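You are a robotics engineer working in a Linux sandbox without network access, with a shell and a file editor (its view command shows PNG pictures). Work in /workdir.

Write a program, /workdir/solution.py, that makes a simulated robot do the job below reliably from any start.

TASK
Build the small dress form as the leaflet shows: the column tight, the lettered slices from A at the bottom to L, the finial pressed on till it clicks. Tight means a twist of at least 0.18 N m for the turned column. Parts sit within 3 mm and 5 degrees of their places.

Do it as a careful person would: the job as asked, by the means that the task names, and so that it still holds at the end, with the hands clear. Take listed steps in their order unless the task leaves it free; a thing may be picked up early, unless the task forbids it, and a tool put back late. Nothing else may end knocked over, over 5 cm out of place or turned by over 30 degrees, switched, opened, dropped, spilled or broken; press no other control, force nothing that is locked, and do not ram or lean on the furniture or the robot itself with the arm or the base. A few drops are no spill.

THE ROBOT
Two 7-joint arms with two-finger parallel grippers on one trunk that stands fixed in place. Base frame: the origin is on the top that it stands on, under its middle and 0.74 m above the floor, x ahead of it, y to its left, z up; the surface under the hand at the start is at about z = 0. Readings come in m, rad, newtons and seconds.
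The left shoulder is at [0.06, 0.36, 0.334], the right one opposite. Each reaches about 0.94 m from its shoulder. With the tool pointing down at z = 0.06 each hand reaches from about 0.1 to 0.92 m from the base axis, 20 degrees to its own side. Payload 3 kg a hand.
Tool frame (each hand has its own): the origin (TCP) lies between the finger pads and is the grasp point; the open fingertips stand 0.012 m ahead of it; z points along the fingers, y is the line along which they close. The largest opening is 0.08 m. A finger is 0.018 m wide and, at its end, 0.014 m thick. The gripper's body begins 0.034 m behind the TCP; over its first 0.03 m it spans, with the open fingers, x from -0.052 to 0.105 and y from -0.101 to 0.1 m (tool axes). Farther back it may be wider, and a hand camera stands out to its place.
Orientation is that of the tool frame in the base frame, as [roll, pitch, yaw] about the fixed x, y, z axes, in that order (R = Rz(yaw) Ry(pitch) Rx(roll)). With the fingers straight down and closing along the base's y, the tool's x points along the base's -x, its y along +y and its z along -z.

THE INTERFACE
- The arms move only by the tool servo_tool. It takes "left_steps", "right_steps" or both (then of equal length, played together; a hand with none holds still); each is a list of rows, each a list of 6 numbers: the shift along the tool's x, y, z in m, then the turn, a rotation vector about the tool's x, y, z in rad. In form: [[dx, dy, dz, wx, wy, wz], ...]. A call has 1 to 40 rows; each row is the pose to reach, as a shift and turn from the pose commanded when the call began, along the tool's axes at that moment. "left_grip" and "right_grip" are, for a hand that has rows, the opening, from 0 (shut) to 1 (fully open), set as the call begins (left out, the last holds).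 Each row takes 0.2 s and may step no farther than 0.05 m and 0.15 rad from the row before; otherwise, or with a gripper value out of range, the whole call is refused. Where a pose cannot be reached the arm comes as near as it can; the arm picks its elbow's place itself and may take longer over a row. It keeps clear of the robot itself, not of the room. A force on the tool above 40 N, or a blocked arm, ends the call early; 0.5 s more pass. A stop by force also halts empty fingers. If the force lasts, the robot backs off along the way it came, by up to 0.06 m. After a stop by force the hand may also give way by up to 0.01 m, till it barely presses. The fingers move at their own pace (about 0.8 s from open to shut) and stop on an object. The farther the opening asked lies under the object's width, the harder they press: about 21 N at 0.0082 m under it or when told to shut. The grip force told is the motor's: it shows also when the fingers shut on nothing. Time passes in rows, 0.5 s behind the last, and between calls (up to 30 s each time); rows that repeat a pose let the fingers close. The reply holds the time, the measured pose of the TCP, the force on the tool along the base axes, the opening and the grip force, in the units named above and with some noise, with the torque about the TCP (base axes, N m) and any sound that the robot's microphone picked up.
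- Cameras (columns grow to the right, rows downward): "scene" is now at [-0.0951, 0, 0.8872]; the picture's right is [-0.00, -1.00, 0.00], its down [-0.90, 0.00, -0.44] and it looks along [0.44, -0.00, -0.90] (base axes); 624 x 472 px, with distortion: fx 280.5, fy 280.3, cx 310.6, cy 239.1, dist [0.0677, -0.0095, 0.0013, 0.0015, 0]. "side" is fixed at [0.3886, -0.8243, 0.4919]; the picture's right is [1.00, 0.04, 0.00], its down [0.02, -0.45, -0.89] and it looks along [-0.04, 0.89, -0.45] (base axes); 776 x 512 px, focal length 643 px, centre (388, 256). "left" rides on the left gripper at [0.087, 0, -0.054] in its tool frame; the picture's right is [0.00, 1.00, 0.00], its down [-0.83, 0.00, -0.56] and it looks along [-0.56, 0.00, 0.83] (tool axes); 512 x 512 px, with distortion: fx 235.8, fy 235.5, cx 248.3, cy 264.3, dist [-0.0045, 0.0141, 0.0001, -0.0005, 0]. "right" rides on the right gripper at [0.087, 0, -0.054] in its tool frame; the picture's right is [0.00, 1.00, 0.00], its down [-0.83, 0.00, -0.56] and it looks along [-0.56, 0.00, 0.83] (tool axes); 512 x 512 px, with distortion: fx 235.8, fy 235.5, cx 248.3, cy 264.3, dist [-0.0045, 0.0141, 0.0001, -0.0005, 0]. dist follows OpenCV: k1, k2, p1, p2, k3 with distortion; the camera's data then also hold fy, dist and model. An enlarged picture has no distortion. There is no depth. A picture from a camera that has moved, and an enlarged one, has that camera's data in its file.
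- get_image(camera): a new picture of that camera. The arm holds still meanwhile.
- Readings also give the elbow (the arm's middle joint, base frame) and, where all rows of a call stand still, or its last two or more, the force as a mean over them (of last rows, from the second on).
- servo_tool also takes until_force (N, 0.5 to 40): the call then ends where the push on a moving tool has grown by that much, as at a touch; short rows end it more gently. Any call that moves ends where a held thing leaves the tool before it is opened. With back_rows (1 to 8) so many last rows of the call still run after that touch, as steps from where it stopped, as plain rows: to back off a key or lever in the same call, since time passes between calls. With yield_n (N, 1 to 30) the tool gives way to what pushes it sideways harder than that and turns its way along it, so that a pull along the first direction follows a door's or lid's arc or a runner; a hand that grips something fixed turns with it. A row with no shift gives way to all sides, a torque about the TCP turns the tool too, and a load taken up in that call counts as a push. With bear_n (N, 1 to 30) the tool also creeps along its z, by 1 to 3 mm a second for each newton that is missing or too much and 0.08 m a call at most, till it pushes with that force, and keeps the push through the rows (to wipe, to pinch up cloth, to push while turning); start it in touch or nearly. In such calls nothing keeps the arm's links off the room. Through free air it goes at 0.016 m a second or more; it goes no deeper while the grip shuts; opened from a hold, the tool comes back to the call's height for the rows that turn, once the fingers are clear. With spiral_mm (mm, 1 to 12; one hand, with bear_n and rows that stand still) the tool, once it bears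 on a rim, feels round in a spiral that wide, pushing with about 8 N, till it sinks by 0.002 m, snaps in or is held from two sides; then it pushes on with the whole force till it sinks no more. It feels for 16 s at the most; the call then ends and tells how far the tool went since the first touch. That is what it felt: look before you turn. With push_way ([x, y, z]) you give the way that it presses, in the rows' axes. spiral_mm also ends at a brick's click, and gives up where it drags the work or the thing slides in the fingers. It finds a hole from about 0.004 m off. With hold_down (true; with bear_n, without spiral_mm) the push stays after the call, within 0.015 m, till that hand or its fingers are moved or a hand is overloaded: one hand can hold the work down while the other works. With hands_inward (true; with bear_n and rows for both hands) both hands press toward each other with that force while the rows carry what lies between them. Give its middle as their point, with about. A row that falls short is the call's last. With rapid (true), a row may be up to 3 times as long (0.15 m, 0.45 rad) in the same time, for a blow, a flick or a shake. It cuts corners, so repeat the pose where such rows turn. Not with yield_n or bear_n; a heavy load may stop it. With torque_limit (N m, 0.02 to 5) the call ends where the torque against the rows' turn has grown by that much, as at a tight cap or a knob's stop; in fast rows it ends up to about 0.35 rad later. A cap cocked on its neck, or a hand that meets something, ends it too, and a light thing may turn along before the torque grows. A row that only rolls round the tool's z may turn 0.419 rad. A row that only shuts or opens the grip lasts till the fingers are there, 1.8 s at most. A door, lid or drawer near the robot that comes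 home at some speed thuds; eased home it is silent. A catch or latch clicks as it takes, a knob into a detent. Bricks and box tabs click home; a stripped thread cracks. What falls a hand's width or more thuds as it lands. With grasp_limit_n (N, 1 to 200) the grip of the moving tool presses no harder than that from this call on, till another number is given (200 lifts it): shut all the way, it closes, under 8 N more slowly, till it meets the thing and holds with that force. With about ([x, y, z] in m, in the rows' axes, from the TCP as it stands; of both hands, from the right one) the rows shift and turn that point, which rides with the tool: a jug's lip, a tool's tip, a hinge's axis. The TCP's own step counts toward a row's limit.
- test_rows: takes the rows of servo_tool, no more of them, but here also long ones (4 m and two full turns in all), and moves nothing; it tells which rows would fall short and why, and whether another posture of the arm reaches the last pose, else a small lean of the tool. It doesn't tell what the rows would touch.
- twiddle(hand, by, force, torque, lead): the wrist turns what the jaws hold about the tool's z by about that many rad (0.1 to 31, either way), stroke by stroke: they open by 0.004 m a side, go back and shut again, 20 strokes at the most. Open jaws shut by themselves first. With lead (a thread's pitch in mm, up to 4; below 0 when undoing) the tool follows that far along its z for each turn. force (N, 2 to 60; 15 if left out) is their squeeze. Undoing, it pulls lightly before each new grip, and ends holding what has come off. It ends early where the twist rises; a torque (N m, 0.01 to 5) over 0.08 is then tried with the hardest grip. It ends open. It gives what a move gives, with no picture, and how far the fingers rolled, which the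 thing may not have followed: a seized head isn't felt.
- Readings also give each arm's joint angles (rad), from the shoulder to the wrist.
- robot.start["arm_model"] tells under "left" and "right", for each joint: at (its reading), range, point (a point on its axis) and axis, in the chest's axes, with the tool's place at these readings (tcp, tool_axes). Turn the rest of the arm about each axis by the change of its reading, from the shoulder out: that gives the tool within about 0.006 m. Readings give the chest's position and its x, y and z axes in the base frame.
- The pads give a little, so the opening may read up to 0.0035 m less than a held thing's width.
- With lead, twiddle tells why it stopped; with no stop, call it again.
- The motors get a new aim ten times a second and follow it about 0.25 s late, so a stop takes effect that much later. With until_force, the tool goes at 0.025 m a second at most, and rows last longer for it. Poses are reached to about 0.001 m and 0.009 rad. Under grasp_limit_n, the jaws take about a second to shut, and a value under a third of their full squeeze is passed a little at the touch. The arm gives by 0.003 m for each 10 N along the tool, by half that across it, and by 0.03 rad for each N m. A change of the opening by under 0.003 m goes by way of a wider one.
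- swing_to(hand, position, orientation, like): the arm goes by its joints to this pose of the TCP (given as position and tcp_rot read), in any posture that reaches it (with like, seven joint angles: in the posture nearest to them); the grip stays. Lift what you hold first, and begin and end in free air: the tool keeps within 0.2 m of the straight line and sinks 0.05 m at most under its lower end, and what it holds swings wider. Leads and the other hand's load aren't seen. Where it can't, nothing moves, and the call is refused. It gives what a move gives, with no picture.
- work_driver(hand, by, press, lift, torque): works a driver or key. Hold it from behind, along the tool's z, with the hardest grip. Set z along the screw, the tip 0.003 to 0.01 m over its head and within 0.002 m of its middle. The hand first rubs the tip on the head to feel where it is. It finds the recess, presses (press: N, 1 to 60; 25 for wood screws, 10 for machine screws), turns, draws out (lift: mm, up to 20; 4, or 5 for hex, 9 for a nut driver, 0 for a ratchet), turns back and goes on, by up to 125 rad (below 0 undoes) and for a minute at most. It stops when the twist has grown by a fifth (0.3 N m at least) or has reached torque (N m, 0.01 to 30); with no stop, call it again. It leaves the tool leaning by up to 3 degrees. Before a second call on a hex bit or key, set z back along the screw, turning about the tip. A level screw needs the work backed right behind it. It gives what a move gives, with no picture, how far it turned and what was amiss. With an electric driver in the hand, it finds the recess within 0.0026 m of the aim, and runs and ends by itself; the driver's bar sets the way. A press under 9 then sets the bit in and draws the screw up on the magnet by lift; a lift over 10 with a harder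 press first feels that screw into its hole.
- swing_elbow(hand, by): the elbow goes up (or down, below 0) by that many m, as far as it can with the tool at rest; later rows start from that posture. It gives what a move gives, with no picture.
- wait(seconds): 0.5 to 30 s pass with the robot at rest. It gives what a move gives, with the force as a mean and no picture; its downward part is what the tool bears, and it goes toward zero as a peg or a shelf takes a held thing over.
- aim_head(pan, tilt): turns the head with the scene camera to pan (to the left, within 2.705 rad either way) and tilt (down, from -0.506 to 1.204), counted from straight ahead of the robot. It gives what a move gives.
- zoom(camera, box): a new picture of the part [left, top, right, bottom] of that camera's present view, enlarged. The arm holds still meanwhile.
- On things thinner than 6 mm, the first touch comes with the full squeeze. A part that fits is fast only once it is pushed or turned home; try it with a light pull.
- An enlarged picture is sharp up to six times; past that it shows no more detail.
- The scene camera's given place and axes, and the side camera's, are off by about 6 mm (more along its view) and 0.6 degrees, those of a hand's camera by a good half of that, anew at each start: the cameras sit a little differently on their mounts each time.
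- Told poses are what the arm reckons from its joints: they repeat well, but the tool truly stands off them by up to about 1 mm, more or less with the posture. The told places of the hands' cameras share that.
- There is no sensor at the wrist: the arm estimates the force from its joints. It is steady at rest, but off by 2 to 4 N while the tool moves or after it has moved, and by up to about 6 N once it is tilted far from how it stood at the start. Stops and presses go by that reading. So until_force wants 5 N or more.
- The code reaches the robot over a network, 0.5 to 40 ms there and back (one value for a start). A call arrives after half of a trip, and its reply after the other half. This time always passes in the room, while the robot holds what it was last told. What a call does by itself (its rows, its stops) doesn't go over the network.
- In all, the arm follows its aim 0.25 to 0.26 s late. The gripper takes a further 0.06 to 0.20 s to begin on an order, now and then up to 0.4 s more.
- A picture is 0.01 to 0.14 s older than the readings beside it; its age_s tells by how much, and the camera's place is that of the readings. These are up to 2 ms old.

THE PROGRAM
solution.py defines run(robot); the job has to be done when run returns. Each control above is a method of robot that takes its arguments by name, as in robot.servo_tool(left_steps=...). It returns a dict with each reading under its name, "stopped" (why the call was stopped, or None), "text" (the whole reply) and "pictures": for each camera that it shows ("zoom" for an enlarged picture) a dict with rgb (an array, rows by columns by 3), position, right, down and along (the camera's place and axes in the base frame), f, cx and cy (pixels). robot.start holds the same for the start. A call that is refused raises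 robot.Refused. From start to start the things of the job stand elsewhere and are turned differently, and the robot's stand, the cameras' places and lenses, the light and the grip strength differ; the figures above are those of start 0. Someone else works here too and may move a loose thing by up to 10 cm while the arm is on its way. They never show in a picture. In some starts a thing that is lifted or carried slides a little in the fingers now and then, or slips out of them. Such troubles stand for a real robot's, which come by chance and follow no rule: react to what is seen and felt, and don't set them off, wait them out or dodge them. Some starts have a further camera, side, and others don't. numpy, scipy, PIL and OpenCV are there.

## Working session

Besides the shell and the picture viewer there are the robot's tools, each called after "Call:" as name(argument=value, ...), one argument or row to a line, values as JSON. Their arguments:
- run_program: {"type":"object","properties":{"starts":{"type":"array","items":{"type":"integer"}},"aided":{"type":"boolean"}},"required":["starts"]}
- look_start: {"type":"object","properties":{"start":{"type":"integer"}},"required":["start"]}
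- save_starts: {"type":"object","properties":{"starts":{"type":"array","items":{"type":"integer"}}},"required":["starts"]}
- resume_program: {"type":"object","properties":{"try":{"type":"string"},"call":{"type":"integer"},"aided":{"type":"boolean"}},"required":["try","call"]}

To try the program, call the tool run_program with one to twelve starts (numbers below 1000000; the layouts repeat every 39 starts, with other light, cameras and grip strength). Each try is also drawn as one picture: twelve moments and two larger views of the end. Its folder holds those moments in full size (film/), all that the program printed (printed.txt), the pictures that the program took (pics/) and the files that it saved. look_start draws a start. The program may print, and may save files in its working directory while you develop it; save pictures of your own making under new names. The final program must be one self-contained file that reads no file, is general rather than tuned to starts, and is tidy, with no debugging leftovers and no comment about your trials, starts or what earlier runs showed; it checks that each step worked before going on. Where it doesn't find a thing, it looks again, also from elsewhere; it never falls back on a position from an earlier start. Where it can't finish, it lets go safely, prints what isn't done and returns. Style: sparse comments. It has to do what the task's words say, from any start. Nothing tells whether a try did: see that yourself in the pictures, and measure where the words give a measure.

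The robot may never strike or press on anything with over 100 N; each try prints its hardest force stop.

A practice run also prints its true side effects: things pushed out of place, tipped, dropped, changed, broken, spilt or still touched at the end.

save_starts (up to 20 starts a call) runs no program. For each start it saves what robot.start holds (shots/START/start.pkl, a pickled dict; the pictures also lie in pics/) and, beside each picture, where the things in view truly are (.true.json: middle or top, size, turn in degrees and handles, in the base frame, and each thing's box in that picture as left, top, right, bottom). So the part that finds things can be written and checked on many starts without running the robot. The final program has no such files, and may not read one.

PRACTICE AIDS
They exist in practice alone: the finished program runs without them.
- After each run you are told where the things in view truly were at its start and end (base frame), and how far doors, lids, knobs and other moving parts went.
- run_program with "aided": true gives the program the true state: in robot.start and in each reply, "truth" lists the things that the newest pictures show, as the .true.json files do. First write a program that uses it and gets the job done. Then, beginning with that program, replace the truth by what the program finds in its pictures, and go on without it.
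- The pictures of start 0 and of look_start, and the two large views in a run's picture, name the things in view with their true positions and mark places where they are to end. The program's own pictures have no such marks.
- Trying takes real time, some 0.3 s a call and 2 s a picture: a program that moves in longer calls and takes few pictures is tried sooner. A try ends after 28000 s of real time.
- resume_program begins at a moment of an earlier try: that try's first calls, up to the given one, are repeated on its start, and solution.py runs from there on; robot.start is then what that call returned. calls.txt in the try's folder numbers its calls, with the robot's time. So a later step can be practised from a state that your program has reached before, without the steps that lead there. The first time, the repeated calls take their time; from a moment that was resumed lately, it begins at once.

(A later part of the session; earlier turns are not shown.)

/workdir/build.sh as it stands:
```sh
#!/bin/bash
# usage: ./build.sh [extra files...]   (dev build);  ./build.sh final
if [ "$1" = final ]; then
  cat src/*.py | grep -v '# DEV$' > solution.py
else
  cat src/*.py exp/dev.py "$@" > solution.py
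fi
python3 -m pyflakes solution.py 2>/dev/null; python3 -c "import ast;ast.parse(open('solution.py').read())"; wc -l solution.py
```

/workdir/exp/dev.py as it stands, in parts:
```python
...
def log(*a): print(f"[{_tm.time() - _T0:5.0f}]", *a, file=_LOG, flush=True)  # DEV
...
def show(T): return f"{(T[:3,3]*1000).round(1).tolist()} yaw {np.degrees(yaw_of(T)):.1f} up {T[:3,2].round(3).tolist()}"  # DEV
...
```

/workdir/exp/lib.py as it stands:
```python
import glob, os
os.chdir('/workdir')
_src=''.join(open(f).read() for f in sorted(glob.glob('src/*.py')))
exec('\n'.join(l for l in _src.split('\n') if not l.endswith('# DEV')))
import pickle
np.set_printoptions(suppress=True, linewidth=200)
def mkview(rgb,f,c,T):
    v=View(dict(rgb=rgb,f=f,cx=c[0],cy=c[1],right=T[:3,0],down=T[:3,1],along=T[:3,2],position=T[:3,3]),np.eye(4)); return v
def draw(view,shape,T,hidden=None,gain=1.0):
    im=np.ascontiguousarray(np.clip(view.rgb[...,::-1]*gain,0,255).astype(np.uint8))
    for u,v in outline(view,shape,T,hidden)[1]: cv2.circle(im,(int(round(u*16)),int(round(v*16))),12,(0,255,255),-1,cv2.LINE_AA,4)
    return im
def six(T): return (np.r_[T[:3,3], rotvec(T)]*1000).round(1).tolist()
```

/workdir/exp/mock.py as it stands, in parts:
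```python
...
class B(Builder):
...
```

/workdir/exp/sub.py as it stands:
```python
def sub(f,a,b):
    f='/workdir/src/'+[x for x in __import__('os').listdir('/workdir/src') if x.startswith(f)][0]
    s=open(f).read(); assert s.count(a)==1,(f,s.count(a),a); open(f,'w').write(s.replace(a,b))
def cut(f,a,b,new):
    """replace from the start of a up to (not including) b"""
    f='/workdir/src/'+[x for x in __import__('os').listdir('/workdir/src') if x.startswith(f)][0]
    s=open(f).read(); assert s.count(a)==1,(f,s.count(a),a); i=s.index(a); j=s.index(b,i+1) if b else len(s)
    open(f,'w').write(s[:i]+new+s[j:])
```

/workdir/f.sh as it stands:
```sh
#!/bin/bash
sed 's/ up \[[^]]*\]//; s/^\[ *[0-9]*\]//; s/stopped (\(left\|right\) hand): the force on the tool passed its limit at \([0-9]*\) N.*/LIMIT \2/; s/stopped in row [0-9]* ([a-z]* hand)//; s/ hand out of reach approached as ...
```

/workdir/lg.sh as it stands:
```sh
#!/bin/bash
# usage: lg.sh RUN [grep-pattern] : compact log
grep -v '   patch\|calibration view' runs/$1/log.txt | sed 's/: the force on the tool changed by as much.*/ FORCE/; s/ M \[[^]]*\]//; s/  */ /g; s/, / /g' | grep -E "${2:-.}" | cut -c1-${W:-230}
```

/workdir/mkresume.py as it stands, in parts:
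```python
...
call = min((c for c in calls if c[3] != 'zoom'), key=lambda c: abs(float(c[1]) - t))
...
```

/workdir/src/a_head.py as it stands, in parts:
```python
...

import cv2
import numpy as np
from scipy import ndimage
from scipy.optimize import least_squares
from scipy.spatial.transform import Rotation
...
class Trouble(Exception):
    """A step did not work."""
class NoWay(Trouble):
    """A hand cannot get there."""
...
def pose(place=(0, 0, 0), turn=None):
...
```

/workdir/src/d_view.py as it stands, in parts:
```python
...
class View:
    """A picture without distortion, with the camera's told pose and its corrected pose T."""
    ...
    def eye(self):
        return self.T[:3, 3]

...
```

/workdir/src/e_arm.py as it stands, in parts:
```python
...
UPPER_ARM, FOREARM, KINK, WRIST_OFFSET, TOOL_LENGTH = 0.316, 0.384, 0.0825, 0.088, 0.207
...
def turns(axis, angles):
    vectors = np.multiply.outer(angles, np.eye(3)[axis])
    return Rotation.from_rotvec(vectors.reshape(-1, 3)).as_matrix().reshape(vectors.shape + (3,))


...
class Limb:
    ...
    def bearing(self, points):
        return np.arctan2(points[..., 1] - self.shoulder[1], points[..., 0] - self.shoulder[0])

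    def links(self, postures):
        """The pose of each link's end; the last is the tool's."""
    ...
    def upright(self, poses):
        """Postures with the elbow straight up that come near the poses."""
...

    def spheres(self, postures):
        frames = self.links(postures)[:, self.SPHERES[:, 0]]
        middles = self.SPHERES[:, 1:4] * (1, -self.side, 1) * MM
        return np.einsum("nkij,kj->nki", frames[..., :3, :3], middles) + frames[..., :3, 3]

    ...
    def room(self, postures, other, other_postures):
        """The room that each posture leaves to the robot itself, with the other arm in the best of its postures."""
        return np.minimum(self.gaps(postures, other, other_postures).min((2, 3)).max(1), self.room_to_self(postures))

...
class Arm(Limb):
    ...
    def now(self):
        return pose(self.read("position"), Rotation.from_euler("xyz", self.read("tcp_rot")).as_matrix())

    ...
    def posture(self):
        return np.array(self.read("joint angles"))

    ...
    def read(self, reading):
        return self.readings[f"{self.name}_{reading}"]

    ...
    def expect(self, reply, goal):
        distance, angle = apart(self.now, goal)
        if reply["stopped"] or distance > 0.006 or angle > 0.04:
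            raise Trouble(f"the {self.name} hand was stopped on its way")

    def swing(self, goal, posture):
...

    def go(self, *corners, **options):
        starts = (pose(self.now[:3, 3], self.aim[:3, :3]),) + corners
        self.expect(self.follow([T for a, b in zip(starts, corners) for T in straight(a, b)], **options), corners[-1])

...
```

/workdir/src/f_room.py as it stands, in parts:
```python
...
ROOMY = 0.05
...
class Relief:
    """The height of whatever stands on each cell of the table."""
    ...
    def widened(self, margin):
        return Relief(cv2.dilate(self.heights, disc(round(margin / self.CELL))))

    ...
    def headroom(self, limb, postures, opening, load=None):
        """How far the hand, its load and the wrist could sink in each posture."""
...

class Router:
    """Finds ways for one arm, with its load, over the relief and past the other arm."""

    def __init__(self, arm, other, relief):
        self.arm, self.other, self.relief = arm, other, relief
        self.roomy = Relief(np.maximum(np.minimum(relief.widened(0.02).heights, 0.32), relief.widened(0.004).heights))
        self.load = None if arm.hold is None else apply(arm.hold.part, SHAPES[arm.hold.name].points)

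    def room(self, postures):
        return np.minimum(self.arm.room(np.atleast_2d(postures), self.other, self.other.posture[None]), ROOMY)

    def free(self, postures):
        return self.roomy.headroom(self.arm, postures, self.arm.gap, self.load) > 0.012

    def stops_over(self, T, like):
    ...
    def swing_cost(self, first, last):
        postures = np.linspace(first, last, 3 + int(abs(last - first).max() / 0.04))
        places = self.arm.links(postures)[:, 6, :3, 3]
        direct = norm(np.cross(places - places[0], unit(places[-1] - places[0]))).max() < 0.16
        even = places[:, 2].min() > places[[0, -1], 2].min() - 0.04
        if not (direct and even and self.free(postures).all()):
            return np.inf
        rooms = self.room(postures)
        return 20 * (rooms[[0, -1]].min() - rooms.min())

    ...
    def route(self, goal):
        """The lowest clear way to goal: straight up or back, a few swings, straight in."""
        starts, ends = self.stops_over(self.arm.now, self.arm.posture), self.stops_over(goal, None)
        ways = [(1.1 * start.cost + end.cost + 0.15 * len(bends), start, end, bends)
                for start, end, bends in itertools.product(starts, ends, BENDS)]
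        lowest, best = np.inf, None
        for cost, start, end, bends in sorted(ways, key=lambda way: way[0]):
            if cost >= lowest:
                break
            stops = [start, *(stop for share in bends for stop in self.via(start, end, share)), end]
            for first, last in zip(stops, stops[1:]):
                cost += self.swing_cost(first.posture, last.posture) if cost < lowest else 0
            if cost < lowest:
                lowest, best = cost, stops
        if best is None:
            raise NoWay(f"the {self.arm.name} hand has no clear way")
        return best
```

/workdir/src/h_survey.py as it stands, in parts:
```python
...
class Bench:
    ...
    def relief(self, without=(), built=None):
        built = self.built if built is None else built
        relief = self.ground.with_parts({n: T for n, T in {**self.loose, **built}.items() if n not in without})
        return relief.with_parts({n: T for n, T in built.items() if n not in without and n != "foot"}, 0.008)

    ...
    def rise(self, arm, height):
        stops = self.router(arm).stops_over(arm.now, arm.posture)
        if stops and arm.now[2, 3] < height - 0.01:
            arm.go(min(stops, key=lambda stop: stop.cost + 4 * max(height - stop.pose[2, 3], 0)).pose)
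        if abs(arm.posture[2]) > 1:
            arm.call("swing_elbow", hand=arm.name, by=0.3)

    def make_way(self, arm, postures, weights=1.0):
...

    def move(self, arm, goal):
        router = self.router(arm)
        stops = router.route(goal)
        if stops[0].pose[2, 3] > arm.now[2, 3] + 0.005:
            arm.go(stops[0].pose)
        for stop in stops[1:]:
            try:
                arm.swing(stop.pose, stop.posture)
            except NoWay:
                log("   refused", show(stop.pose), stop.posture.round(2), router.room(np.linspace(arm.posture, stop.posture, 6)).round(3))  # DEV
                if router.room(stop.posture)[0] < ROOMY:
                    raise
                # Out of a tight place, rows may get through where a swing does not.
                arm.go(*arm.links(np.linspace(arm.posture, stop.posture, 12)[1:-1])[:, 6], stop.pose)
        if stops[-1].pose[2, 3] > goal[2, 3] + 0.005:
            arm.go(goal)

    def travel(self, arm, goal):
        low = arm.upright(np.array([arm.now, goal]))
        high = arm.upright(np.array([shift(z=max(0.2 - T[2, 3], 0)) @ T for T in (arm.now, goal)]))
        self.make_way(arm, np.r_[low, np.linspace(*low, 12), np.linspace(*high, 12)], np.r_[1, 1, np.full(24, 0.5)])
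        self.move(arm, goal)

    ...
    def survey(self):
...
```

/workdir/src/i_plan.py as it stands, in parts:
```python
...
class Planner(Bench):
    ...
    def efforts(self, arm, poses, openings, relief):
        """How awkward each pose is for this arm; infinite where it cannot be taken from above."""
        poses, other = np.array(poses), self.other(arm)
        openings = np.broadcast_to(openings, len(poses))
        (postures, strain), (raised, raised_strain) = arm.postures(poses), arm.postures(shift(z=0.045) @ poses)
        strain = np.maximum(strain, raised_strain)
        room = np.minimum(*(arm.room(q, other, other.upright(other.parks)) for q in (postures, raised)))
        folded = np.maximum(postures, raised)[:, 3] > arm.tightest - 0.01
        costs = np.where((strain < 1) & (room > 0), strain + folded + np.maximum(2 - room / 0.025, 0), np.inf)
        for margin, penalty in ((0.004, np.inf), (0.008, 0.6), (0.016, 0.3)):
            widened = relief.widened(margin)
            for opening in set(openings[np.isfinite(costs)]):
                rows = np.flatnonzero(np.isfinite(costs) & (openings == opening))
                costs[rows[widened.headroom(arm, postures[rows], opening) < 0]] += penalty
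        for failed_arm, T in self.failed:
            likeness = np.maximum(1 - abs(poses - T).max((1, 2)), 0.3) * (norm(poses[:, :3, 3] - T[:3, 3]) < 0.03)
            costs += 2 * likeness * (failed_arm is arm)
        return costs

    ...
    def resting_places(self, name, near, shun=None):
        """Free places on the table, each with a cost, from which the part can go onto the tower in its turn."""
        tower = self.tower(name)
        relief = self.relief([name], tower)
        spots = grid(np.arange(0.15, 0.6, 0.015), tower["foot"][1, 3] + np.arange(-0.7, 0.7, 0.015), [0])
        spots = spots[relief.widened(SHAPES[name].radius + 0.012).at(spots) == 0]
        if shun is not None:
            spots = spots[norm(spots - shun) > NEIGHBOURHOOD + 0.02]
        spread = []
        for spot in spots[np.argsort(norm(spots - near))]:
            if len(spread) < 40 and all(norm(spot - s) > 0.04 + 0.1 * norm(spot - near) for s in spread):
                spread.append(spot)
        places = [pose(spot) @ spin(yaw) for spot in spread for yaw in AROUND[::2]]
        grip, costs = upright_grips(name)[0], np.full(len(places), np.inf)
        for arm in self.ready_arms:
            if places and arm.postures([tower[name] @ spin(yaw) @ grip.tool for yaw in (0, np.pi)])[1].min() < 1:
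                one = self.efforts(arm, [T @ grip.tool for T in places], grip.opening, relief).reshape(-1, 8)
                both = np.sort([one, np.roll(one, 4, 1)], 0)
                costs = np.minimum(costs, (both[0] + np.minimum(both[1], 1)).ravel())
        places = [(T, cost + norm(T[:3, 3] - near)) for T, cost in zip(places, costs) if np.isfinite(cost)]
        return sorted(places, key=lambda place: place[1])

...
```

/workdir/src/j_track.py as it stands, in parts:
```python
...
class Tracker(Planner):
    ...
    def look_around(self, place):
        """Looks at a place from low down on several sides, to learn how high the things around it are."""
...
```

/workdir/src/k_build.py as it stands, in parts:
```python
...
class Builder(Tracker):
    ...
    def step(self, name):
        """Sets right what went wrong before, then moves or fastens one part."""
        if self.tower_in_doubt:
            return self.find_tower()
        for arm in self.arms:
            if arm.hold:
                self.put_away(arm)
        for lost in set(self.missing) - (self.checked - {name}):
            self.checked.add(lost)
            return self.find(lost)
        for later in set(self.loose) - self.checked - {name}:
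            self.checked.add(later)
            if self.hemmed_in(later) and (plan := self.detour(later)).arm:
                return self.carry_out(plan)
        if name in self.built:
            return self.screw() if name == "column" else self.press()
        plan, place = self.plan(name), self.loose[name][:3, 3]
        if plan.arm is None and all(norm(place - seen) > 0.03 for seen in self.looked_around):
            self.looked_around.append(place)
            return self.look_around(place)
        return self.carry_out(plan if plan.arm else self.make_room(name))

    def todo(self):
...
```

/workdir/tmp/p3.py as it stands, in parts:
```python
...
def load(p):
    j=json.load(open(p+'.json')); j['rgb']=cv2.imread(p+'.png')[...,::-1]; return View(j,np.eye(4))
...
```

```bash
cd /workdir && n=$(grep -n 'TROUBLE' runs/018_start6/log.txt | head -1 | cut -d: -f1); sed -n "$((n-42)),$((n+1))p" runs/018_start6/log.txt | sed 's/  */ /g; s/, / /g; s/: the force on the tool changed.*/ FORCE/' | ./f.sh 200
```

```text
 309.9 l [352.9 448.3 125.5] yaw 0.39 gap 71.4 F [0.1 -0.9 -1.8] M [0.297 -0.096 -0.621 2.752 -0.028 0.864 0.101]
 310.8 l [352.9 448.7 156.7] yaw 0.39 gap 71.4 F [-0.2 -0.9 -3.0] M [0.269 -0.209 -0.602 2.742 -0.096 0.969 0.161]
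 measure 43 B 0.73 [354.4 445.9 109.2] yaw 22.3 moved [1.1 -0.5 0.1 3.5 -0.9 -1.2] TRUE [([0.354 0.448 0.119] 22.0 0 [0.109 0.129])]
 STEP C t 310.8
 PLAN C left 0.7 grip 0.4 lean 0.2 use 2 [353.3 446.0 121.1] yaw 22.3
 312.4 l [352.9 448.6 156.5] yaw 0.39 gap 68.6 F [-0.3 -0.8 -2.8] M [0.269 -0.208 -0.602 2.742 -0.094 0.97 0.159]
 313.2 l [352.4 448.3 176.6] yaw 0.39 gap 68.6 F [0.1 -1.4 -2.5] M [0.253 -0.272 -0.586 2.731 -0.122 1.038 0.187]
 315.9 l swing [185.7 741.2 53.7] yaw 0.02 gap 68.6 F [-0.6 -0.6 -1.4] M [-0.972 0.26 -0.253 2.639 -0.34 0.347 -0.873]
 measure 44 C 0.67 [183.9 738.7 0.1] yaw 1.3 moved [-1.5 -0.8 0.3 1.2 5.1 3.1] TRUE [([0.184 0.74 0.01] 1.0 0 [0.0 0.02])]
 316.8 l [183.3 740.5 37.2] yaw 0.02 gap 68.6 F [0.2 -0.7 -1.2] M [-0.955 0.316 -0.274 2.632 -0.37 0.298 -0.836]
 318.3 l [184.7 739.6 16.4] yaw 0.02 gap 68.6 F [-0.4 -0.6 -1.5] M [-0.949 0.389 -0.274 2.615 -0.37 0.243 -0.822]
 measure 45 C 0.6 [184.1 738.9 0.4] yaw 1.3 moved [0.2 0.2 0.3 -0.7 2.4 0.1] TRUE [([0.184 0.74 0.01] 1.0 0 [0.0 0.02])]
 319.2 l [183.6 740.4 15.4] yaw 0.02 gap 68.6 F [-0.2 -1.2 -1.5] M [-0.955 0.393 -0.272 2.611 -0.37 0.239 -0.824]
 320.7 l [183.7 740.5 15.3] yaw 0.02 gap 53.0 F [-0.1 -1.4 -1.4] M [-0.955 0.393 -0.272 2.611 -0.37 0.239 -0.826]
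 321.8 l [183.5 740.4 45.4] yaw 0.02 gap 53.0 F [-0.4 -0.1 -3.9] M [-0.953 0.288 -0.276 2.639 -0.367 0.318 -0.843]
 323.9 l swing [426.9 477.5 181.4] yaw 0.39 gap 53.0 F [-0.7 -0.1 -2.5] M [-0.325 -0.124 0.01 2.616 0.019 0.852 0.061]
 measure 46 B 0.7 [354.1 446.0 108.8] yaw 22.2 moved [0.8 -0.3 0.7 -1.4 -2.2 -1.9] TRUE [([0.354 0.448 0.119] 22.0 0 [0.109 0.129])]
 measure 47 C 0.62 [427.8 476.3 166.4] yaw 22.5 moved [-0.0 0.0 -0.1 -1.3 3.4 3.4] TRUE [([0.427 0.478 0.176] 22.0 0 [0.166 0.186])]
 325.8 l [351.9 446.9 146.4] yaw 0.39 gap 53.0 F [0.4 0.0 -1.5] M [-0.311 -0.258 0.016 2.885 0.031 0.716 0.07]
 326.6 l [354.0 447.1 145.9] yaw 0.39 gap 53.0 F [-0.4 0.0 -1.9] M [-0.309 -0.251 0.017 2.88 0.033 0.716 0.072]
 327.3 l [354.0 447.2 146.0] yaw 0.39 gap 53.0 F [-0.3 0.2 -2.0] M [-0.309 -0.251 0.017 2.88 0.033 0.714 0.07]
 328.0 l [353.0 447.2 147.1] yaw 0.39 gap 53.0 F [-0.1 0.1 -2.5] M [-0.309 -0.258 0.016 2.882 0.031 0.717 0.07]
 330.0 l [352.9 447.2 137.1] yaw 0.39 gap 53.0 F [-0.7 -0.2 -0.1] M [-0.309 -0.223 0.016 2.885 0.033 0.681 0.07]  FORCE
 LEFT C 0.3 of 6.7 rise 0.7 [-0.4 0.1 0.3 -3.3 2.4 4.7]
 330.9 l [352.9 447.1 137.0] yaw 0.38 gap 69.0 F [-0.7 -0.6 -0.6] M [-0.309 -0.223 0.016 2.885 0.03 0.681 0.063]
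 331.9 l [352.7 447.2 169.9] yaw 0.38 gap 69.0 F [-1.3 0.2 -2.9] M [-0.307 -0.335 0.014 2.873 0.026 0.805 0.066]
 measure 48 C 0.61 [353.9 445.8 122.0] yaw 22.1 moved [-0.3 -0.1 -0.1 -0.1 3.0 -3.1] TRUE [([0.353 0.447 0.132] 22.0 0 [0.122 0.142])]
 STEP D t 331.9
 PLAN D left 1.2 grip 0.4 lean 0.2 use 2 [354.1 446.0 134.1] yaw 22.2
 333.7 l [352.8 447.2 169.7] yaw 0.38 gap 63.1 F [-1.5 0.2 -2.5] M [-0.307 -0.333 0.014 2.871 0.028 0.805 0.066]
 335.5 l swing [470.7 250.3 153.3] yaw 0.27 gap 63.1 F [-1.5 1.1 -1.7] M [0.197 -0.056 0.045 2.745 -0.33 0.295 0.819]
 337.1 l [373.6 276.6 54.3] yaw 0.27 gap 63.1 F [-0.3 -1.7 -0.6] M [0.178 0.199 -0.145 2.759 -1.78 0.028 2.082]
 measure 49 D 0.71 [373.3 277.3 0.2] yaw -164.8 moved [0.3 -0.6 0.3 -2.6 1.4 1.3] TRUE [([0.373 0.276 0.01] -165.0 0 [0.0 0.02])]
 338.4 l [373.8 277.0 37.5] yaw 0.27 gap 63.1 F [-0.6 -1.2 -0.7] M [-0.661 0.33 0.658 2.751 -1.845 0.255 2.046]
 339.9 l [373.5 276.3 15.9] yaw 0.26 gap 63.1 F [-0.2 -0.3 -0.5] M [-0.859 0.511 0.82 2.73 -1.965 0.426 2.077]
 measure 50 D 0.63 [373.4 276.9 0.2] yaw -164.8 moved [0.0 0.4 -0.0 -1.8 2.6 -0.2] TRUE [([0.373 0.276 0.01] -165.0 0 [0.0 0.02])]
 341.8 l [373.4 276.2 16.0] yaw 0.26 gap 48.1 F [-0.1 0.0 -0.5] M [-0.859 0.511 0.82 2.73 -1.963 0.426 2.077]
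 342.9 l [373.0 276.3 46.1] yaw 0.26 gap 48.1 F [-1.1 -0.9 -3.4] M [-0.894 0.351 0.878 2.782 -1.812 0.316 1.983]
 345.0 l [470.5 251.5 146.7] yaw 0.27 gap 48.1 F [-0.8 -1.7 -3.1] M [-1.515 0.164 1.682 2.709 -0.773 0.358 1.138]
 refused [326.3 435.2 194.9] yaw 22.2 [-0.28 -0.51 -0.01 2.93 0.02 0.92 -3.06] [0.05 0.05 0.05 0.05 0.05 0.05]
 352.2 l [327.0 435.5 193.0] yaw -2.75 gap 48.1 F [0.7 1.5 -1.7] M [-2.309 1.222 1.892 2.84 -0.995 1.452 -2.243]
 measure 51 C 0.06 [362.6 450.0 122.4] yaw 21.3 moved [9.3 0.5 1.3 0.3 -0.2 -16.4] TRUE [([0.327 0.435 0.187] 22.0 0 [0.177 0.197])]
 TROUBLE Unseen C is not seen where it was put
 353.5 l [365.2 445.2 233.1] yaw -2.75 gap 48.1 F [-1.7 0.7 -3.5] M [-2.197 1.18 1.948 2.69 -0.902 1.499 -2.257]
```

View /workdir/runs/018_start6/film.png

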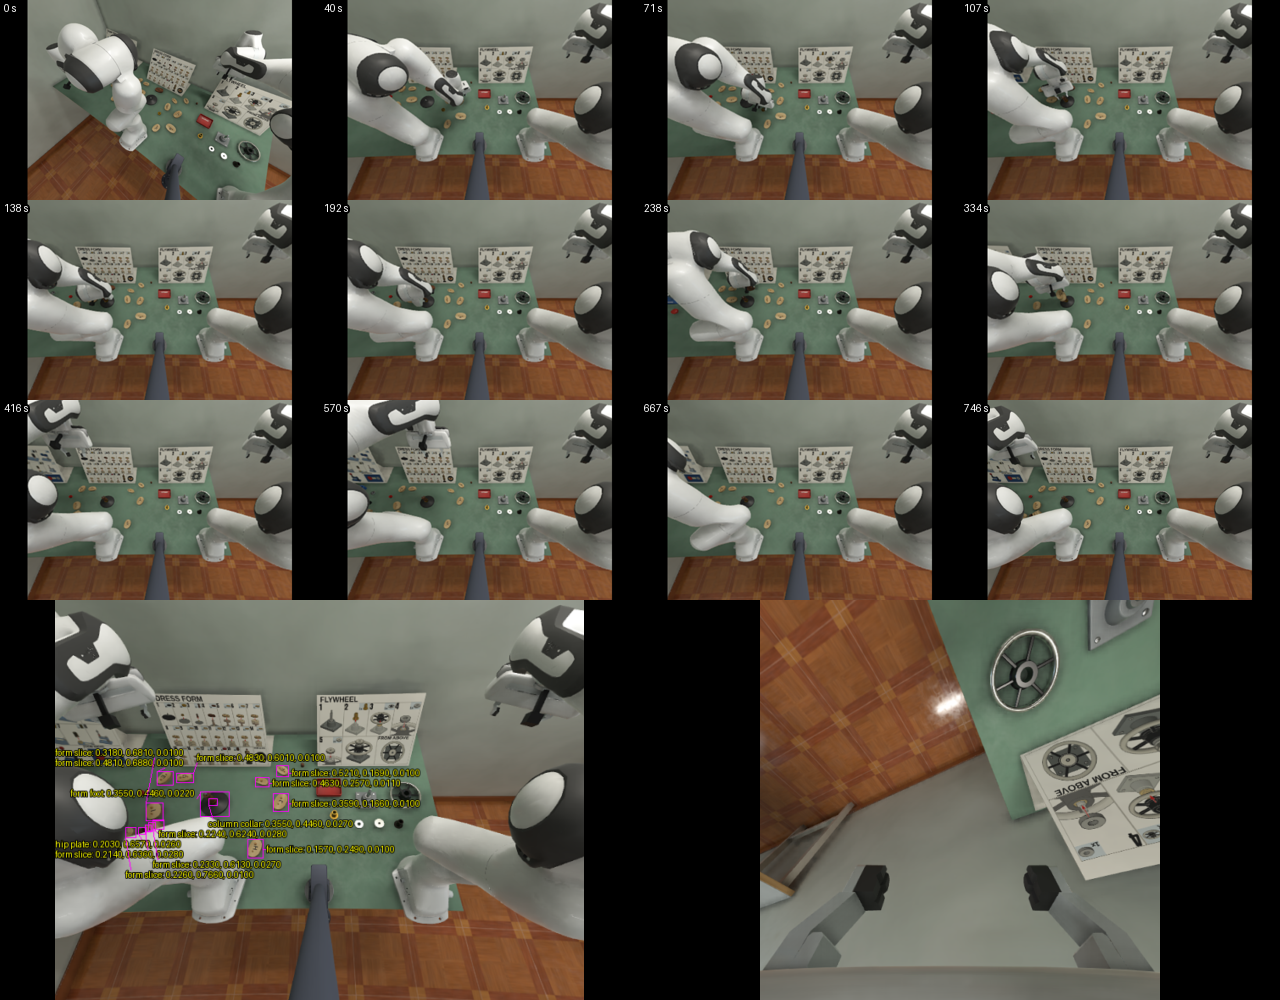

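```bash
cd /workdir && cat > exp/t1.py <<'E'
import sys; sys.path.insert(0,'/workdir/exp')
from mock import *
b=B(R); a=b.arms[0]
P=a.links(np.linspace([-1.515,0.164,1.682,2.709,-0.773,0.358,1.138],[-0.28,-0.51,-0.01,2.93,0.02,0.92,-3.06],12))[:,6]
print(P[:,:3,3].round(3))
E
python3 exp/t1.py; grep -i 'refus' runs/018_start6/calls.txt | head -3 | cut -c1-300
cat > ctx.sh <<'E'
#!/bin/bash
# ctx.sh RUN pattern before after [nth]
n=$(grep -n -E "$2" runs/$1/log.txt | sed -n "${5:-1}p" | cut -d: -f1); sed -n "$((n-$3)),$((n+$4))p" runs/$1/log.txt | sed 's/  */ /g; s/, / /g; s/: the force on the tool changed.*/ FORCE/; s/ TRUE.*//; s/\(\.[0-9][0-9]\)[0-9]*/\1/g' | ./f.sh ${W:-190}
E
chmod +x ctx.sh; for r in 25 37 5 15 21 31 2 7 8; do echo == $r; W=300 ./lg.sh 018_start$r 'TROUBLE|refused|use [01]' | grep -v 'no hand can' | ./f.sh 150; done
```

```text
[[0.47  0.252 0.146]
 [0.454 0.29  0.124]
 [0.438 0.327 0.112]
 [0.423 0.362 0.109]
 [0.408 0.393 0.114]
 [0.394 0.418 0.124]
 [0.381 0.437 0.137]
 [0.368 0.45  0.151]
 [0.357 0.456 0.165]
 [0.346 0.456 0.177]
 [0.336 0.449 0.188]
 [0.328 0.437 0.196]]
== 25
 PLAN collar left 7.8 grip 0.9 lean 0.4 use 0 [134.8 68.8 -0.1] yaw -82.3
 PLAN hip left 5.8 grip 3.4 lean 0.2 use 1 [240.0 -105.0 0.0] yaw 180.0
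 TROUBLE Lost hip has moved or fallen
 PLAN hip left 5.3 grip 3 lean 0.0 use 1 [240.0 -105.0 0.0] yaw 180.0
 TROUBLE Lost hip has moved or fallen
 PLAN B left 6.1 grip 3.8 lean 0.4 use 1 [240.0 -224.5 0.0] yaw 0.0
 refused [238.0 311.4 53.4] yaw -3.1 [ 1.31 0.82 0. 1.58 -0. 0.74 -1.78] [0.05 0.05 0.05 0.049 0.05 0.003]
 TROUBLE NoWay it found no way there; nothing moved
 refused [320.7 -21.0 347.8] yaw -67.2 [ 1.01 0.04 -0. 1.93 -0.08 1.66 -3.29] [0.011 0.023 0.05 0.05 0.05 0.05 ]
 TROUBLE Trouble the right hand was stopped on its way
== 37
 PLAN K left 2.9 grip 1.7 lean 0.85 use 1 [150.0 690.3 0.0] yaw 135.0
 TROUBLE Trouble something is in the way under K
 PLAN A left 0.4 grip 0 lean 0.0 use 1 [315.0 600.3 0.0] yaw -135.0
 TROUBLE Trouble the right hand was stopped on its way
 PLAN hip left 5.3 grip 3 lean 0.0 use 1 [495.0 719.7 0.0] yaw -90.0
 TROUBLE Trouble the left hand was stopped on its way
 refused [181.4 274.5 53.7] yaw 100.6 [ 1.04 0.14 -0.1 2.95 -0.42 0.89 -0.04] [0.05 0.05 0.05 0.05 0.05 0.05]
 TROUBLE Trouble the left hand was stopped on its way
 PLAN H right 5.8 grip 0.4 lean 0.4 use 0 [207.6 212.8 0.2] yaw -169.4
 PLAN J right 2.1 grip 0 lean 0.0 use 1 [375.0 254.5 0.0] yaw 45.0
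== 5
 PLAN A right 0.1 grip 0 lean 0.0 use 1 [255.0 81.1 0.0] yaw 0.0
 PLAN D right 0.1 grip 0 lean 0.0 use 1 [390.0 -203.9 0.0] yaw 135.0
 PLAN hip left 5.7 grip 3.4 lean 0.2 use 1 [375.0 81.7 0.0] yaw 45.0
 TROUBLE NoWay the right hand has no clear way
== 15
 PLAN G left 1.2 grip 1 lean 0.0 use 1 [390.0 239.8 0.0] yaw 180.0
 PLAN hip right 6.1 grip 3.4 lean 0.2 use 1 [300.0 119.7 0.0] yaw 0.0
 PLAN A left 5.2 grip 3 lean 0.0 use 1 [465.0 374.8 0.0] yaw 45.0
 PLAN B right 6.5 grip 4.0 lean 0.5 use 1 [210.0 -45.2 0.0] yaw -45.0
 TROUBLE Lost H has moved or fallen
 refused [380.0 524.8 404.2] yaw -152.8 [-0.47 -0.63 0. 2.48 -0. 1.29 0. ] [0.014 0.011 0.008 0.006 0.005 0.005]
 refused [420.1 534.1 404.1] yaw -154.2 [-0.45 -0.5 0. 2.38 0. 1.26 0. ] [0.014 0.011 0.008 0.006 0.005 0.005]
 PLAN ring left 9.3 grip 1.8 lean 0.6 use 0 [619.9 315.6 -0.3] yaw -6.0
== 21
 PLAN hip right 5.1 grip 3 lean 0.0 use 1 [435.0 247.7 0.0] yaw 0.0
== 31
 PLAN collar right 6.6 grip 1.0 lean 1.0 use 0 [242.5 -390.4 -0.2] yaw -15.0
 PLAN hip right 5.7 grip 3.4 lean 0.2 use 1 [420.0 -406.5 0.0] yaw -90.0
 PLAN J right 6.0 grip 0.5 lean 0.0 use 0 [382.8 -457.0 -0.3] yaw -159.2
 TROUBLE Lost J has moved or fallen
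 PLAN J right 7.1 grip 1.3 lean 0.8 use 0 [107.1 -156.8 -0.5] yaw -1.2
== 2
 PLAN hip left 5.5 grip 3 lean 0.0 use 1 [420.0 -12.8 0.0] yaw -135.0
 PLAN K right 5.7 grip 3.4 lean 0.2 use 1 [180.0 196.3 0.0] yaw 0.0
== 7
 PLAN L left 1.7 grip 1 lean 0.0 use 1 [255.0 -231.2 0.0] yaw 0.0
 TROUBLE Lost collar has moved or fallen
 PLAN collar right 7.8 grip 1.8 lean 0.6 use 0 [142.7 16.1 -0.5] yaw -86.7
 PLAN hip right 5.6 grip 3 lean 0.0 use 1 [240.0 23.5 0.0] yaw -45.0
 PLAN A left 5.1 grip 3 lean 0.0 use 1 [405.0 173.5 0.0] yaw 180.0
 PLAN C right 7.7 grip 0.9 lean 0.4 use 0 [127.7 160.8 -0.1] yaw 53.3
 PLAN C right 6.1 grip 3.4 lean 0.2 use 1 [255.0 278.5 0.0] yaw 0.0
== 8
 PLAN D right 0.2 grip 0 lean 0.0 use 1 [405.0 -349.6 0.0] yaw 135.0
 PLAN A right 0.4 grip 0 lean 0.0 use 1 [405.0 115.4 0.0] yaw 180.0
 PLAN hip left 5.6 grip 3.4 lean 0.2 use 1 [450.0 -139.9 0.0] yaw 0.0
```

```bash
cd /workdir && ./ctx.sh 018_start37 TROUBLE 6 1 1; echo; ./ctx.sh 018_start37 TROUBLE 4 1 2; echo; ./ctx.sh 018_start37 TROUBLE 4 1 3; echo; ./ctx.sh 018_start37 TROUBLE 5 2 4
```

```text
 62.6 l [171.1 506.9 16.8] yaw -0.27 gap 43.2 F [1.0 -0.5 0.8] M [-0.3 0.32 -0.20 2.88 -0.76 0.75 -0.00]
 63.8 l [170.8 506.9 46.1] yaw -0.27 gap 43.2 F [2.0 -0.3 -0.3] M [-0.29 0.18 -0.20 2.92 -0.72 0.85 -0.06]
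 66.8 l swing [148.1 691.8 61.6] yaw 2.36 gap 43.2 F [-0.4 -0.8 -1.0] M [-1.69 0.35 0.12 2.47 0.60 1.06 0.29]
 measure 3 K 0.73 [151.2 690.1 45.4] yaw 135.0 moved [-0.9 -0.6 0.1 -3.8 -3.1 -3.8]
 67.7 l [146.6 692.0 56.0] yaw 2.36 gap 43.2 F [0.8 -0.8 -0.8] M [-1.69 0.37 0.12 2.46 0.60 1.05 0.28]
 70.5 l [146.3 692.6 22.2] yaw 2.36 gap 43.2 F [-0.9 -1.3 2.1] M [-1.68 0.48 0.11 2.42 0.62 1.0 0.24]  FORCE
 TROUBLE Trouble something is in the way under K
 72.7 l [146.7 692.4 161.3] yaw 2.36 gap 43.2 F [-0.8 -0.5 -1.6] M [-1.66 0.08 0.07 2.50 0.56 1.28 0.39]

 measure 17 column 0.64 [342.7 430.0 36.5] yaw -90.0 moved [-0.4 -0.2 -0.6 2.1 -8.7 0.0]
 STEP column t 157.6
 159.1 l [447.0 173.9 403.8] yaw -0.45 gap 41.3 F [1.5 -0.5 -0.2] M [0.42 -0.40 0.02 2.30 0.00 1.24 -0.01]
 163.6 r [272.9 238.2 328.4] yaw 1.18 gap 41.6 F [-1.4 -1.3 -0.9] M [1.23 0.09 -0.00 2.09 -0.02 0.55 0.07] right (row 8: the arm would meet the other arm; short by 0.01 m and 0.0 rad)
 TROUBLE Trouble the right hand was stopped on its way
 STEP column t 163.6

 508.6 l swing [194.3 264.8 93.2] yaw -1.38 gap 80.0 F [1.3 0.2 0.8] M [0.84 -0.02 0.08 2.94 -0.38 1.05 -0.11]
 509.5 l [182.3 273.6 56.4] yaw -1.38 gap 80.0 F [0.8 0.2 -0.1] M [0.84 0.12 0.07 2.95 -0.44 0.91 -0.01] left (row 2: the arm would meet the robot's body; short by 0.00 m and 0.0 rad)
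 measure 77 H 0.79 [180.8 277.5 0.0] yaw -169.4 moved [-0.4 -0.3 0.5 0.8 -0.7 -1.9]
 510.4 l [182.4 273.3 52.5] yaw -1.38 gap 80.0 F [1.1 1.0 1.2] M [0.92 0.14 0.0 2.94 -0.44 0.89 -0.02] left (row 1: the arm would meet the robot's body; short by 0.01 m and 0.0 rad)
 TROUBLE Trouble the left hand was stopped on its way
 512.2 l [253.2 222.8 272.8] yaw -1.38 gap 80.0 F [2.0 0.5 -1.3] M [0.89 -0.39 0.03 2.66 -0.33 1.64 -0.35]

 514.6 l [253.3 222.7 272.7] yaw -1.38 gap 80.0 F [2.3 0.4 -1.0] M [0.89 -0.38 0.03 2.66 -0.33 1.64 -0.35]
 refused [181.4 274.5 53.7] yaw 100.6 [ 1.04 0.14 -0.1 2.95 -0.42 0.89 -0.04] [0.05 0.05 0.05 0.05 0.05 0.05]
 517.5 l [182.4 273.3 54.0] yaw -1.38 gap 80.0 F [0.5 0.6 0.0] M [0.86 0.14 0.06 2.94 -0.45 0.90 -0.01]
 measure 78 H 0.79 [180.8 277.5 0.2] yaw -169.4 moved [0.0 0.0 0.2 -0.7 -0.3 1.2]
 518.4 l [181.5 273.4 47.8] yaw -1.38 gap 80.0 F [0.7 0.4 1.4] M [0.86 0.16 0.05 2.94 -0.46 0.88 -0.00] left (row 1: the arm would meet the robot's body; short by 0.01 m and 0.0 rad)
 TROUBLE Trouble the left hand was stopped on its way
 520.4 l [335.9 274.9 268.1] yaw -1.38 gap 80.0 F [0.4 0.8 -1.1] M [0.77 -0.31 -0.10 2.62 -0.53 1.55 -0.48]
 STEP H t 520.4
```

```bash
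cd /workdir && ./ctx.sh 018_start25 TROUBLE 3 0 1; echo; ./ctx.sh 018_start25 TROUBLE 4 0 2; echo; ./ctx.sh 018_start25 TROUBLE 6 0 3; echo;  ./ctx.sh 018_start25 TROUBLE 6 3 4; echo; ./ctx.sh 018_start5 TROUBLE 3 3 1; ls runs/018_start25/*.pkl | grep -v ck_
```

```text
 207.5 l swing [445.4 -37.3 124.5] yaw -0.17 gap 51.0 F [-0.5 0.2 -0.7] M [0.71 0.4 0.06 2.07 0.11 0.84 0.52]
 208.4 l [445.2 -35.9 54.0] yaw -0.17 gap 51.0 F [-0.3 -1.0 -0.4] M [0.70 0.54 0.07 2.06 0.12 0.69 0.50]
 measure 23 hip 0.05 [458.2 -33.6 -0.4] yaw -93.6 moved [-4.6 11.9 -0.1 -1.3 0.2 104.1]
 TROUBLE Lost hip has moved or fallen

 250.5 r [240.7 -106.0 13.8] yaw -0.00 gap 64.9 F [2.0 0.1 1.3] M [0.94 0.30 -0.01 2.92 -0.07 -0.08 1.01]
 measure 29 hip 0.65 [241.2 -104.7 0.2] yaw 179.6 moved [0.0 0.1 0.0 -0.5 -1.1 -0.2]
 252.1 r [241.0 -105.8 13.9] yaw -0.01 gap 50.5 F [1.0 1.8 2.8] M [0.95 0.30 -0.02 2.91 -0.07 -0.07 1.01]
 253.2 r [240.8 -105.6 44.5] yaw -0.01 gap 40.6 F [1.6 1.5 2.9] M [0.93 0.15 0.00 2.95 -0.06 0.03 1.01]
 TROUBLE Lost hip has moved or fallen

 measure 49 B 0.72 [320.6 -20.6 109.0] yaw -157.5 moved [-0.6 0.2 -0.5 3.1 3.7 -2.2]
 STEP C t 348.7
 PLAN C right 1.2 grip 0 lean 0.0 use 2 [319.9 -20.7 121.1] yaw -157.4
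 350.4 r [447.5 -172.7 403.8] yaw 0.45 gap 67.6 F [0.5 3.0 1.7] M [0.42 -0.40 0.01 2.3 0.00 1.24 -0.00]
 353.6 l swing [459.6 359.8 403.8] yaw -0.00 gap 71.6 F [0.1 1.6 1.1] M [0.00 -0.50 -0.00 2.38 -0.00 1.25 0.0]
 refused [238.0 311.4 53.4] yaw -3.1 [ 1.31 0.82 0. 1.58 -0. 0.74 -1.78] [0.05 0.05 0.05 0.04 0.05 0.00]
 TROUBLE NoWay it found no way there; nothing moved

 611.5 r swing [170.0 237.1 160.0] yaw 2.17 gap 48.7 F [1.3 1.6 0.5] M [1.36 0.39 0.03 1.99 -0.01 0.74 -0.77]
 612.6 r [170.0 236.8 159.7] yaw 2.17 gap 79.7 F [2.0 0.5 1.2] M [1.35 0.39 0.03 2.0 -0.01 0.74 -0.77]
 613.7 r [170.3 236.2 229.6] yaw 2.17 gap 79.7 F [1.7 0.8 1.2] M [1.34 0.28 0.04 1.96 -0.01 0.89 -0.77]
 615.0 r swing [284.0 283.6 160.0] yaw 2.35 gap 79.7 F [0.7 1.8 3.6] M [1.19 0.59 0.05 1.66 -0.03 0.88 -1.09]
 615.7 r [283.6 283.4 160.0] yaw 2.36 gap 79.7 F [0.1 2.1 4.2] M [1.19 0.59 0.04 1.67 -0.03 0.87 -1.09]
 618.8 r [233.4 138.3 312.9] yaw 2.36 gap 79.7 F [1.2 3.2 1.6] M [1.14 -0.04 0.08 2.16 0.00 1.00 -1.12] right (row 6: the arm would meet the other arm; short by 0.01 m and 0.0 rad)
 TROUBLE Trouble the right hand was stopped on its way
 619.6 r [233.4 138.6 312.7] yaw 2.36 gap 79.7 F [1.2 3.1 0.9] M [1.14 -0.03 0.08 2.16 0.00 1.01 -1.12] right (row 1: the arm would meet the other arm; short by 0.02 m and 0.0 rad)
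 STEP neck t 619.6
 TROUBLE NoWay no hand can get at neck

 STEP B t 275.9
 PLAN B right 3.4 grip 1.0 lean 0.5 use 2 [371.7 -43.3 108.7] yaw 22.5
 278.2 r [420.2 -534.3 404.0] yaw -0.45 gap 70.7 F [-1.1 0.2 1.3] M [-0.42 -0.49 -0.01 2.38 -0.00 1.25 0.00]
 TROUBLE NoWay the right hand has no clear way
 280.0 l [371.2 -42.1 214.3] yaw 0.39 gap 69.8 F [1.3 0.0 -0.3] M [0.87 0.05 0.03 2.33 -0.01 0.76 1.31]
 STEP B t 280.0
 PLAN B right 4.1 grip 0.8 lean 0.4 use 2 [371.7 -43.3 108.7] yaw 22.5
runs/018_start25/survey.pkl
runs/018_start25/truth.pkl
```

```bash
cd /workdir && python3 - <<'E'
exec(open('/workdir/exp/sub.py').read())
sub('i','''        relief = self.relief([name], tower)
        spots =''','''        relief = Relief(np.maximum(self.relief([name]).heights, self.relief([name], tower).heights))
        spots =''')
sub('e','''        if reply["stopped"] or distance > 0.006 or angle > 0.04:
            raise Trouble(f"the {self.name} hand was stopped on its way")
''','''        if reply["stopped"]:
            raise Trouble(f"the {self.name} hand was stopped on its way")
        if distance > 0.006 or angle > 0.04:
            raise NoWay(f"the {self.name} hand fell short")
''')
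sub('e','''    def spheres(self, postures):
''','''    def skew(self, poses):
        """How far the forearm rolls for a lean to the side; with the wrist straight, any such lean flips it."""
        across = turns(2, self.bearing(poses[:, :3, 3] - TOOL_LENGTH * poses[:, :3, 2]))[..., 1]
        return np.arctan2(abs(np.sum(poses[:, :3, 2] * across, 1)), np.maximum(self.upright(poses)[:, 5], 0) + 0.03)

    def spheres(self, postures):
''')
sub('e','''    def go(self, *corners, **options):
''','''    def raise_elbow(self):
        if abs(self.posture[2]) > 0.8:
            self.call("swing_elbow", hand=self.name, by=0.3)

    def go(self, *corners, **options):
''')
sub('i','''        costs = np.where((strain < 1) & (room > 0), strain + folded + np.maximum(2 - room / 0.025, 0), np.inf)
''','''        awkward = folded + np.maximum(2 - room / 0.025, 0) + np.maximum(2 * arm.skew(poses) - 1, 0)
        costs = np.where((strain < 1) & (room > 0), strain + awkward, np.inf)
''')
sub('h','''        if abs(arm.posture[2]) > 1:
            arm.call("swing_elbow", hand=arm.name, by=0.3)
''','''        arm.raise_elbow()
''')
cut('h','    def move(self, arm, goal):','    def travel(self','''    def move(self, arm, goal):
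        router = self.router(arm)
        for _ in range(4):
            start, *stops = router.route(goal)
            if start.pose[2, 3] > arm.now[2, 3] + 0.005:
                arm.go(start.pose)
                arm.raise_elbow()
            if all(router.swing(stop) for stop in stops):
                if stops[-1].pose[2, 3] > goal[2, 3] + 0.005:
                    arm.go(goal)
                return
        raise NoWay(f"the {arm.name} hand finds no clear way")

''')
sub('f','''    def free(self, postures):
        return self.roomy.headroom(self.arm, postures, self.arm.gap, self.load) > 0.012
''','''    def free(self, postures, margin=0.012):
        return self.roomy.headroom(self.arm, postures, self.arm.gap, self.load) > margin
''')
sub('f','''        postures = np.linspace(first, last, 3 + int(abs(last - first).max() / 0.04))
''','''        postures = sweep(first, last)
''')
sub('f','''class Router:
''','''def sweep(first, last):
    return np.linspace(first, last, 3 + int(abs(last - first).max() / 0.04))


class Router:
''')
sub('f','''            raise NoWay(f"the {self.arm.name} hand has no clear way")
        return best
''','''            raise NoWay(f"the {self.arm.name} hand has no clear way")
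        return best

    def swing(self, stop):
        """Goes on to a stop, if the way is clear from the posture that the arm has truly taken."""
        arm, postures = self.arm, sweep(self.arm.posture, stop.posture)
        if self.tight.headroom(arm, postures, arm.gap, self.load).min() < 0.005:
            log("   replan", arm.posture.round(2))  # DEV
            return False
        try:
            arm.swing(stop.pose, stop.posture)
        except NoWay:
            log("   refused", show(stop.pose), stop.posture.round(2), self.room(np.linspace(arm.posture, stop.posture, 6)).round(3))  # DEV
            if self.room(stop.posture)[0] < ROOMY or abs(arm.posture - postures[0]).max() > 0.05:
                raise
            # Out of a tight place, rows may get through where a swing does not.
            arm.go(*arm.links(np.linspace(arm.posture, stop.posture, 12)[1:-1])[:, 6], stop.pose)
        return True
''')
sub('f','''        self.roomy = Relief(np.maximum(np.minimum(relief.widened(0.02).heights, 0.32), relief.widened(0.004).heights))
''','''        self.tight, self.roomy = (Relief(np.maximum(np.minimum(relief.widened(margin).heights, 0.32), relief.widened(wall).heights))
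                                  for margin, wall in ((0.012, 0), (0.02, 0.004)))
''')
sub('f','''    def free(self, postures, margin=0.012):
        return self.roomy.headroom(self.arm, postures, self.arm.gap, self.load) > margin
''','''    def free(self, postures):
        return self.roomy.headroom(self.arm, postures, self.arm.gap, self.load) > 0.012
''')
sub('k','''            self.looked_around.append(place)
            return self.look_around(place)
''','''            self.look_around(place)
            return self.looked_around.append(place)
''')
E
cat mkresume.py
```

```text
#!/usr/bin/env python3
"""mkresume.py RUN TIME [extra.py]: builds solution.py that resumes from the checkpoint nearest to TIME; prints the call number."""
import sys, glob, pickle, zlib, base64, subprocess
run, t = sys.argv[1], float(sys.argv[2])
f = min(glob.glob(f'runs/{run}/ck_*.pkl'), key=lambda f: abs(float(f.split('ck_')[1][:-4]) - t))
t = float(f.split('ck_')[1][:-4])
calls = [l.split() for l in open(f'runs/{run}/calls.txt')]
call = min((c for c in calls if c[3] != 'zoom'), key=lambda c: abs(float(c[1]) - t))
blob = base64.b64encode(zlib.compress(open(f, 'rb').read(), 9)).decode()
open('tmp/resume.py', 'w').write(f'''
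def restore(robot):
    import base64, zlib
    s = _pk.loads(zlib.decompress(base64.b64decode("{blob}")))
    spy(robot)
    if "left_position" not in robot.start or "right_position" not in robot.start:
        robot.start.update(robot.wait(seconds=0.5))
    robot.start.setdefault("pictures", {{}})
    robot.start.setdefault("arm_model", {{n: dict(point=[a["shoulder"] - robot.start["chest position"]], range=a["ranges"]) for n, a in zip(HANDS, s["arms"])}})
    b = Builder(robot)
    b.ground = Relief(s.pop("heights"))
    for arm, a in zip(b.arms, s.pop("arms")):
        arm.camera.fix, arm.offsets, arm.calibrated, arm.aim = a["fix"], a["offsets"], a["calibrated"], a["aim"]
        arm.hold = a["hold"] and Hold(*a["hold"])
    vars(b).update(s)
    return b
def run(robot):
    b = restore(robot)
    try:
        b.assemble()
    except Trouble as trouble:
        print(trouble)
    b.stand_clear(); print('todo', b.todo())
    print("real", round(_tm.time() - _T0), "cpu", round(_tm.process_time()))
''')
subprocess.run(['./build.sh', 'tmp/resume.py'] + sys.argv[3:])
print('checkpoint', t, 'call', call)
```

```bash
cd /workdir && python3 - <<'E'
s=open('mkresume.py').read()
s=s.replace("""blob = base64.b64encode(zlib.compress(open(f, 'rb').read(), 9)).decode()""","""import cv2
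ck = pickle.load(open(f, 'rb')); sv = pickle.load(open(f'runs/{run}/survey.pkl', 'rb'))
ck['sights'] = [((cv2.imencode('.jpg', v[0], [1, 95])[1],) + v[1:], sv['loose']) for v in sv['views']]
blob = base64.b64encode(zlib.compress(pickle.dumps(ck), 9)).decode()""")
s=s.replace("""    vars(b).update(s)
""","""    s["sights"] = [(View(dict(rgb=cv2.imdecode(j, 1), f=f, cx=c[0], cy=c[1], right=T[:3,0], down=T[:3,1], along=T[:3,2], position=T[:3,3]), np.eye(4)), k) for (j, f, c, T), k in s["sights"]]
    vars(b).update(s)
""")
open('mkresume.py','w').write(s)
E
grep 'STEP neck' runs/018_start25/log.txt | head -2; ./mkresume.py 018_start25 $(grep 'STEP neck' runs/018_start25/log.txt | head -1 | awk '{print $NF}')
```

```text
[  886] STEP neck t 603.4
[  910] STEP neck t 619.6
2018 solution.py
checkpoint 603.4 call ['493', '603.4', 's', 'servo_tool']
```

Call:
resume_program(
  try="018_start25",
  call=493,
  aided=true,
)

```text
start 25: the program ran to its end; ended at 666 s after 35 calls; force stops 0; side effects: none; picture: runs/019_start25/film.png
truly, at the start (base frame, m): form foot middle [0.32, -0.02, 0.022], turned -114.0 degrees; column collar middle [0.108, 0.003, 0.005], turned -60.0 degrees; hip plate middle [0.447, -0.036, 0.011], turned -99.0 degrees; form slice middle [0.328, 0.123, 0.01], turned -89.0 degrees; form slice middle [0.244, -0.334, 0.01], turned -92.0 degrees; form slice middle [0.237, 0.31, 0.01], turned -3.0 degrees; form slice middle [0.329, -0.169, 0.01], turned -14.0 degrees; form slice middle [0.479, 0.263, 0.01], turned -79.0 degrees; form slice middle [0.425, -0.291, 0.01], turned -60.0 degrees; form slice middle [0.41, 0.129, 0.01], turned -117.0 degrees; form slice middle [0.082, -0.08, 0.01], turned -163.0 degrees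; form slice middle [0.375, 0.264, 0.01], turned 50.0 degrees; form slice middle [0.325, -0.273, 0.01], turned -87.0 degrees; form slice middle [0.185, 0.05, 0.01], turned -95.0 degrees; form slice middle [0.424, -0.163, 0.011], turned 24.0 degrees; form neck middle [0.169, 0.396, 0.019], turned -70.0 degrees
truly, at the end (base frame, m): form foot middle [0.32, -0.02, 0.022], turned -115.0 degrees; column collar middle [0.319, -0.02, 0.027], turned -70.0 degrees; hip plate middle [0.32, -0.022, 0.092], turned -157.0 degrees; form slice middle [0.321, -0.022, 0.106], turned -157.0 degrees; form slice middle [0.321, -0.023, 0.119], turned -157.0 degrees; form slice middle [0.321, -0.022, 0.132], turned -157.0 degrees; form slice middle [0.32, -0.021, 0.145], turned -157.0 degrees; form slice middle [0.32, -0.02, 0.158], turned -157.0 degrees; form slice middle [0.32, -0.02, 0.171], turned -157.0 degrees; form slice middle [0.319, -0.02, 0.184], turned -157.0 degrees; form slice middle [0.319, -0.019, 0.197], turned -157.0 degrees; form slice middle [0.318, -0.018, 0.21], turned -157.0 degrees; form slice middle [0.319, -0.02, 0.223], turned -157.0 degrees; form slice middle [0.32, -0.022, 0.236], turned -157.0 degrees; form slice middle [0.321, -0.022, 0.25], turned -157.0 degrees; form neck middle [0.169, 0.396, 0.019], turned -70.0 degrees
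T: the left hand fell short
T: no hand can get at neck
T: no hand can get at neck
T: no hand can get at neck
T: no hand can get at neck
T: no hand can get at neck
T: no hand can get at neck
T: no hand can get at neck
T: no hand can get at neck
T: no hand can get at neck
T: no hand can get at neck
no hand can get at neck
todo ['neck', 'ring', 'finial']
real 934 cpu 20
```

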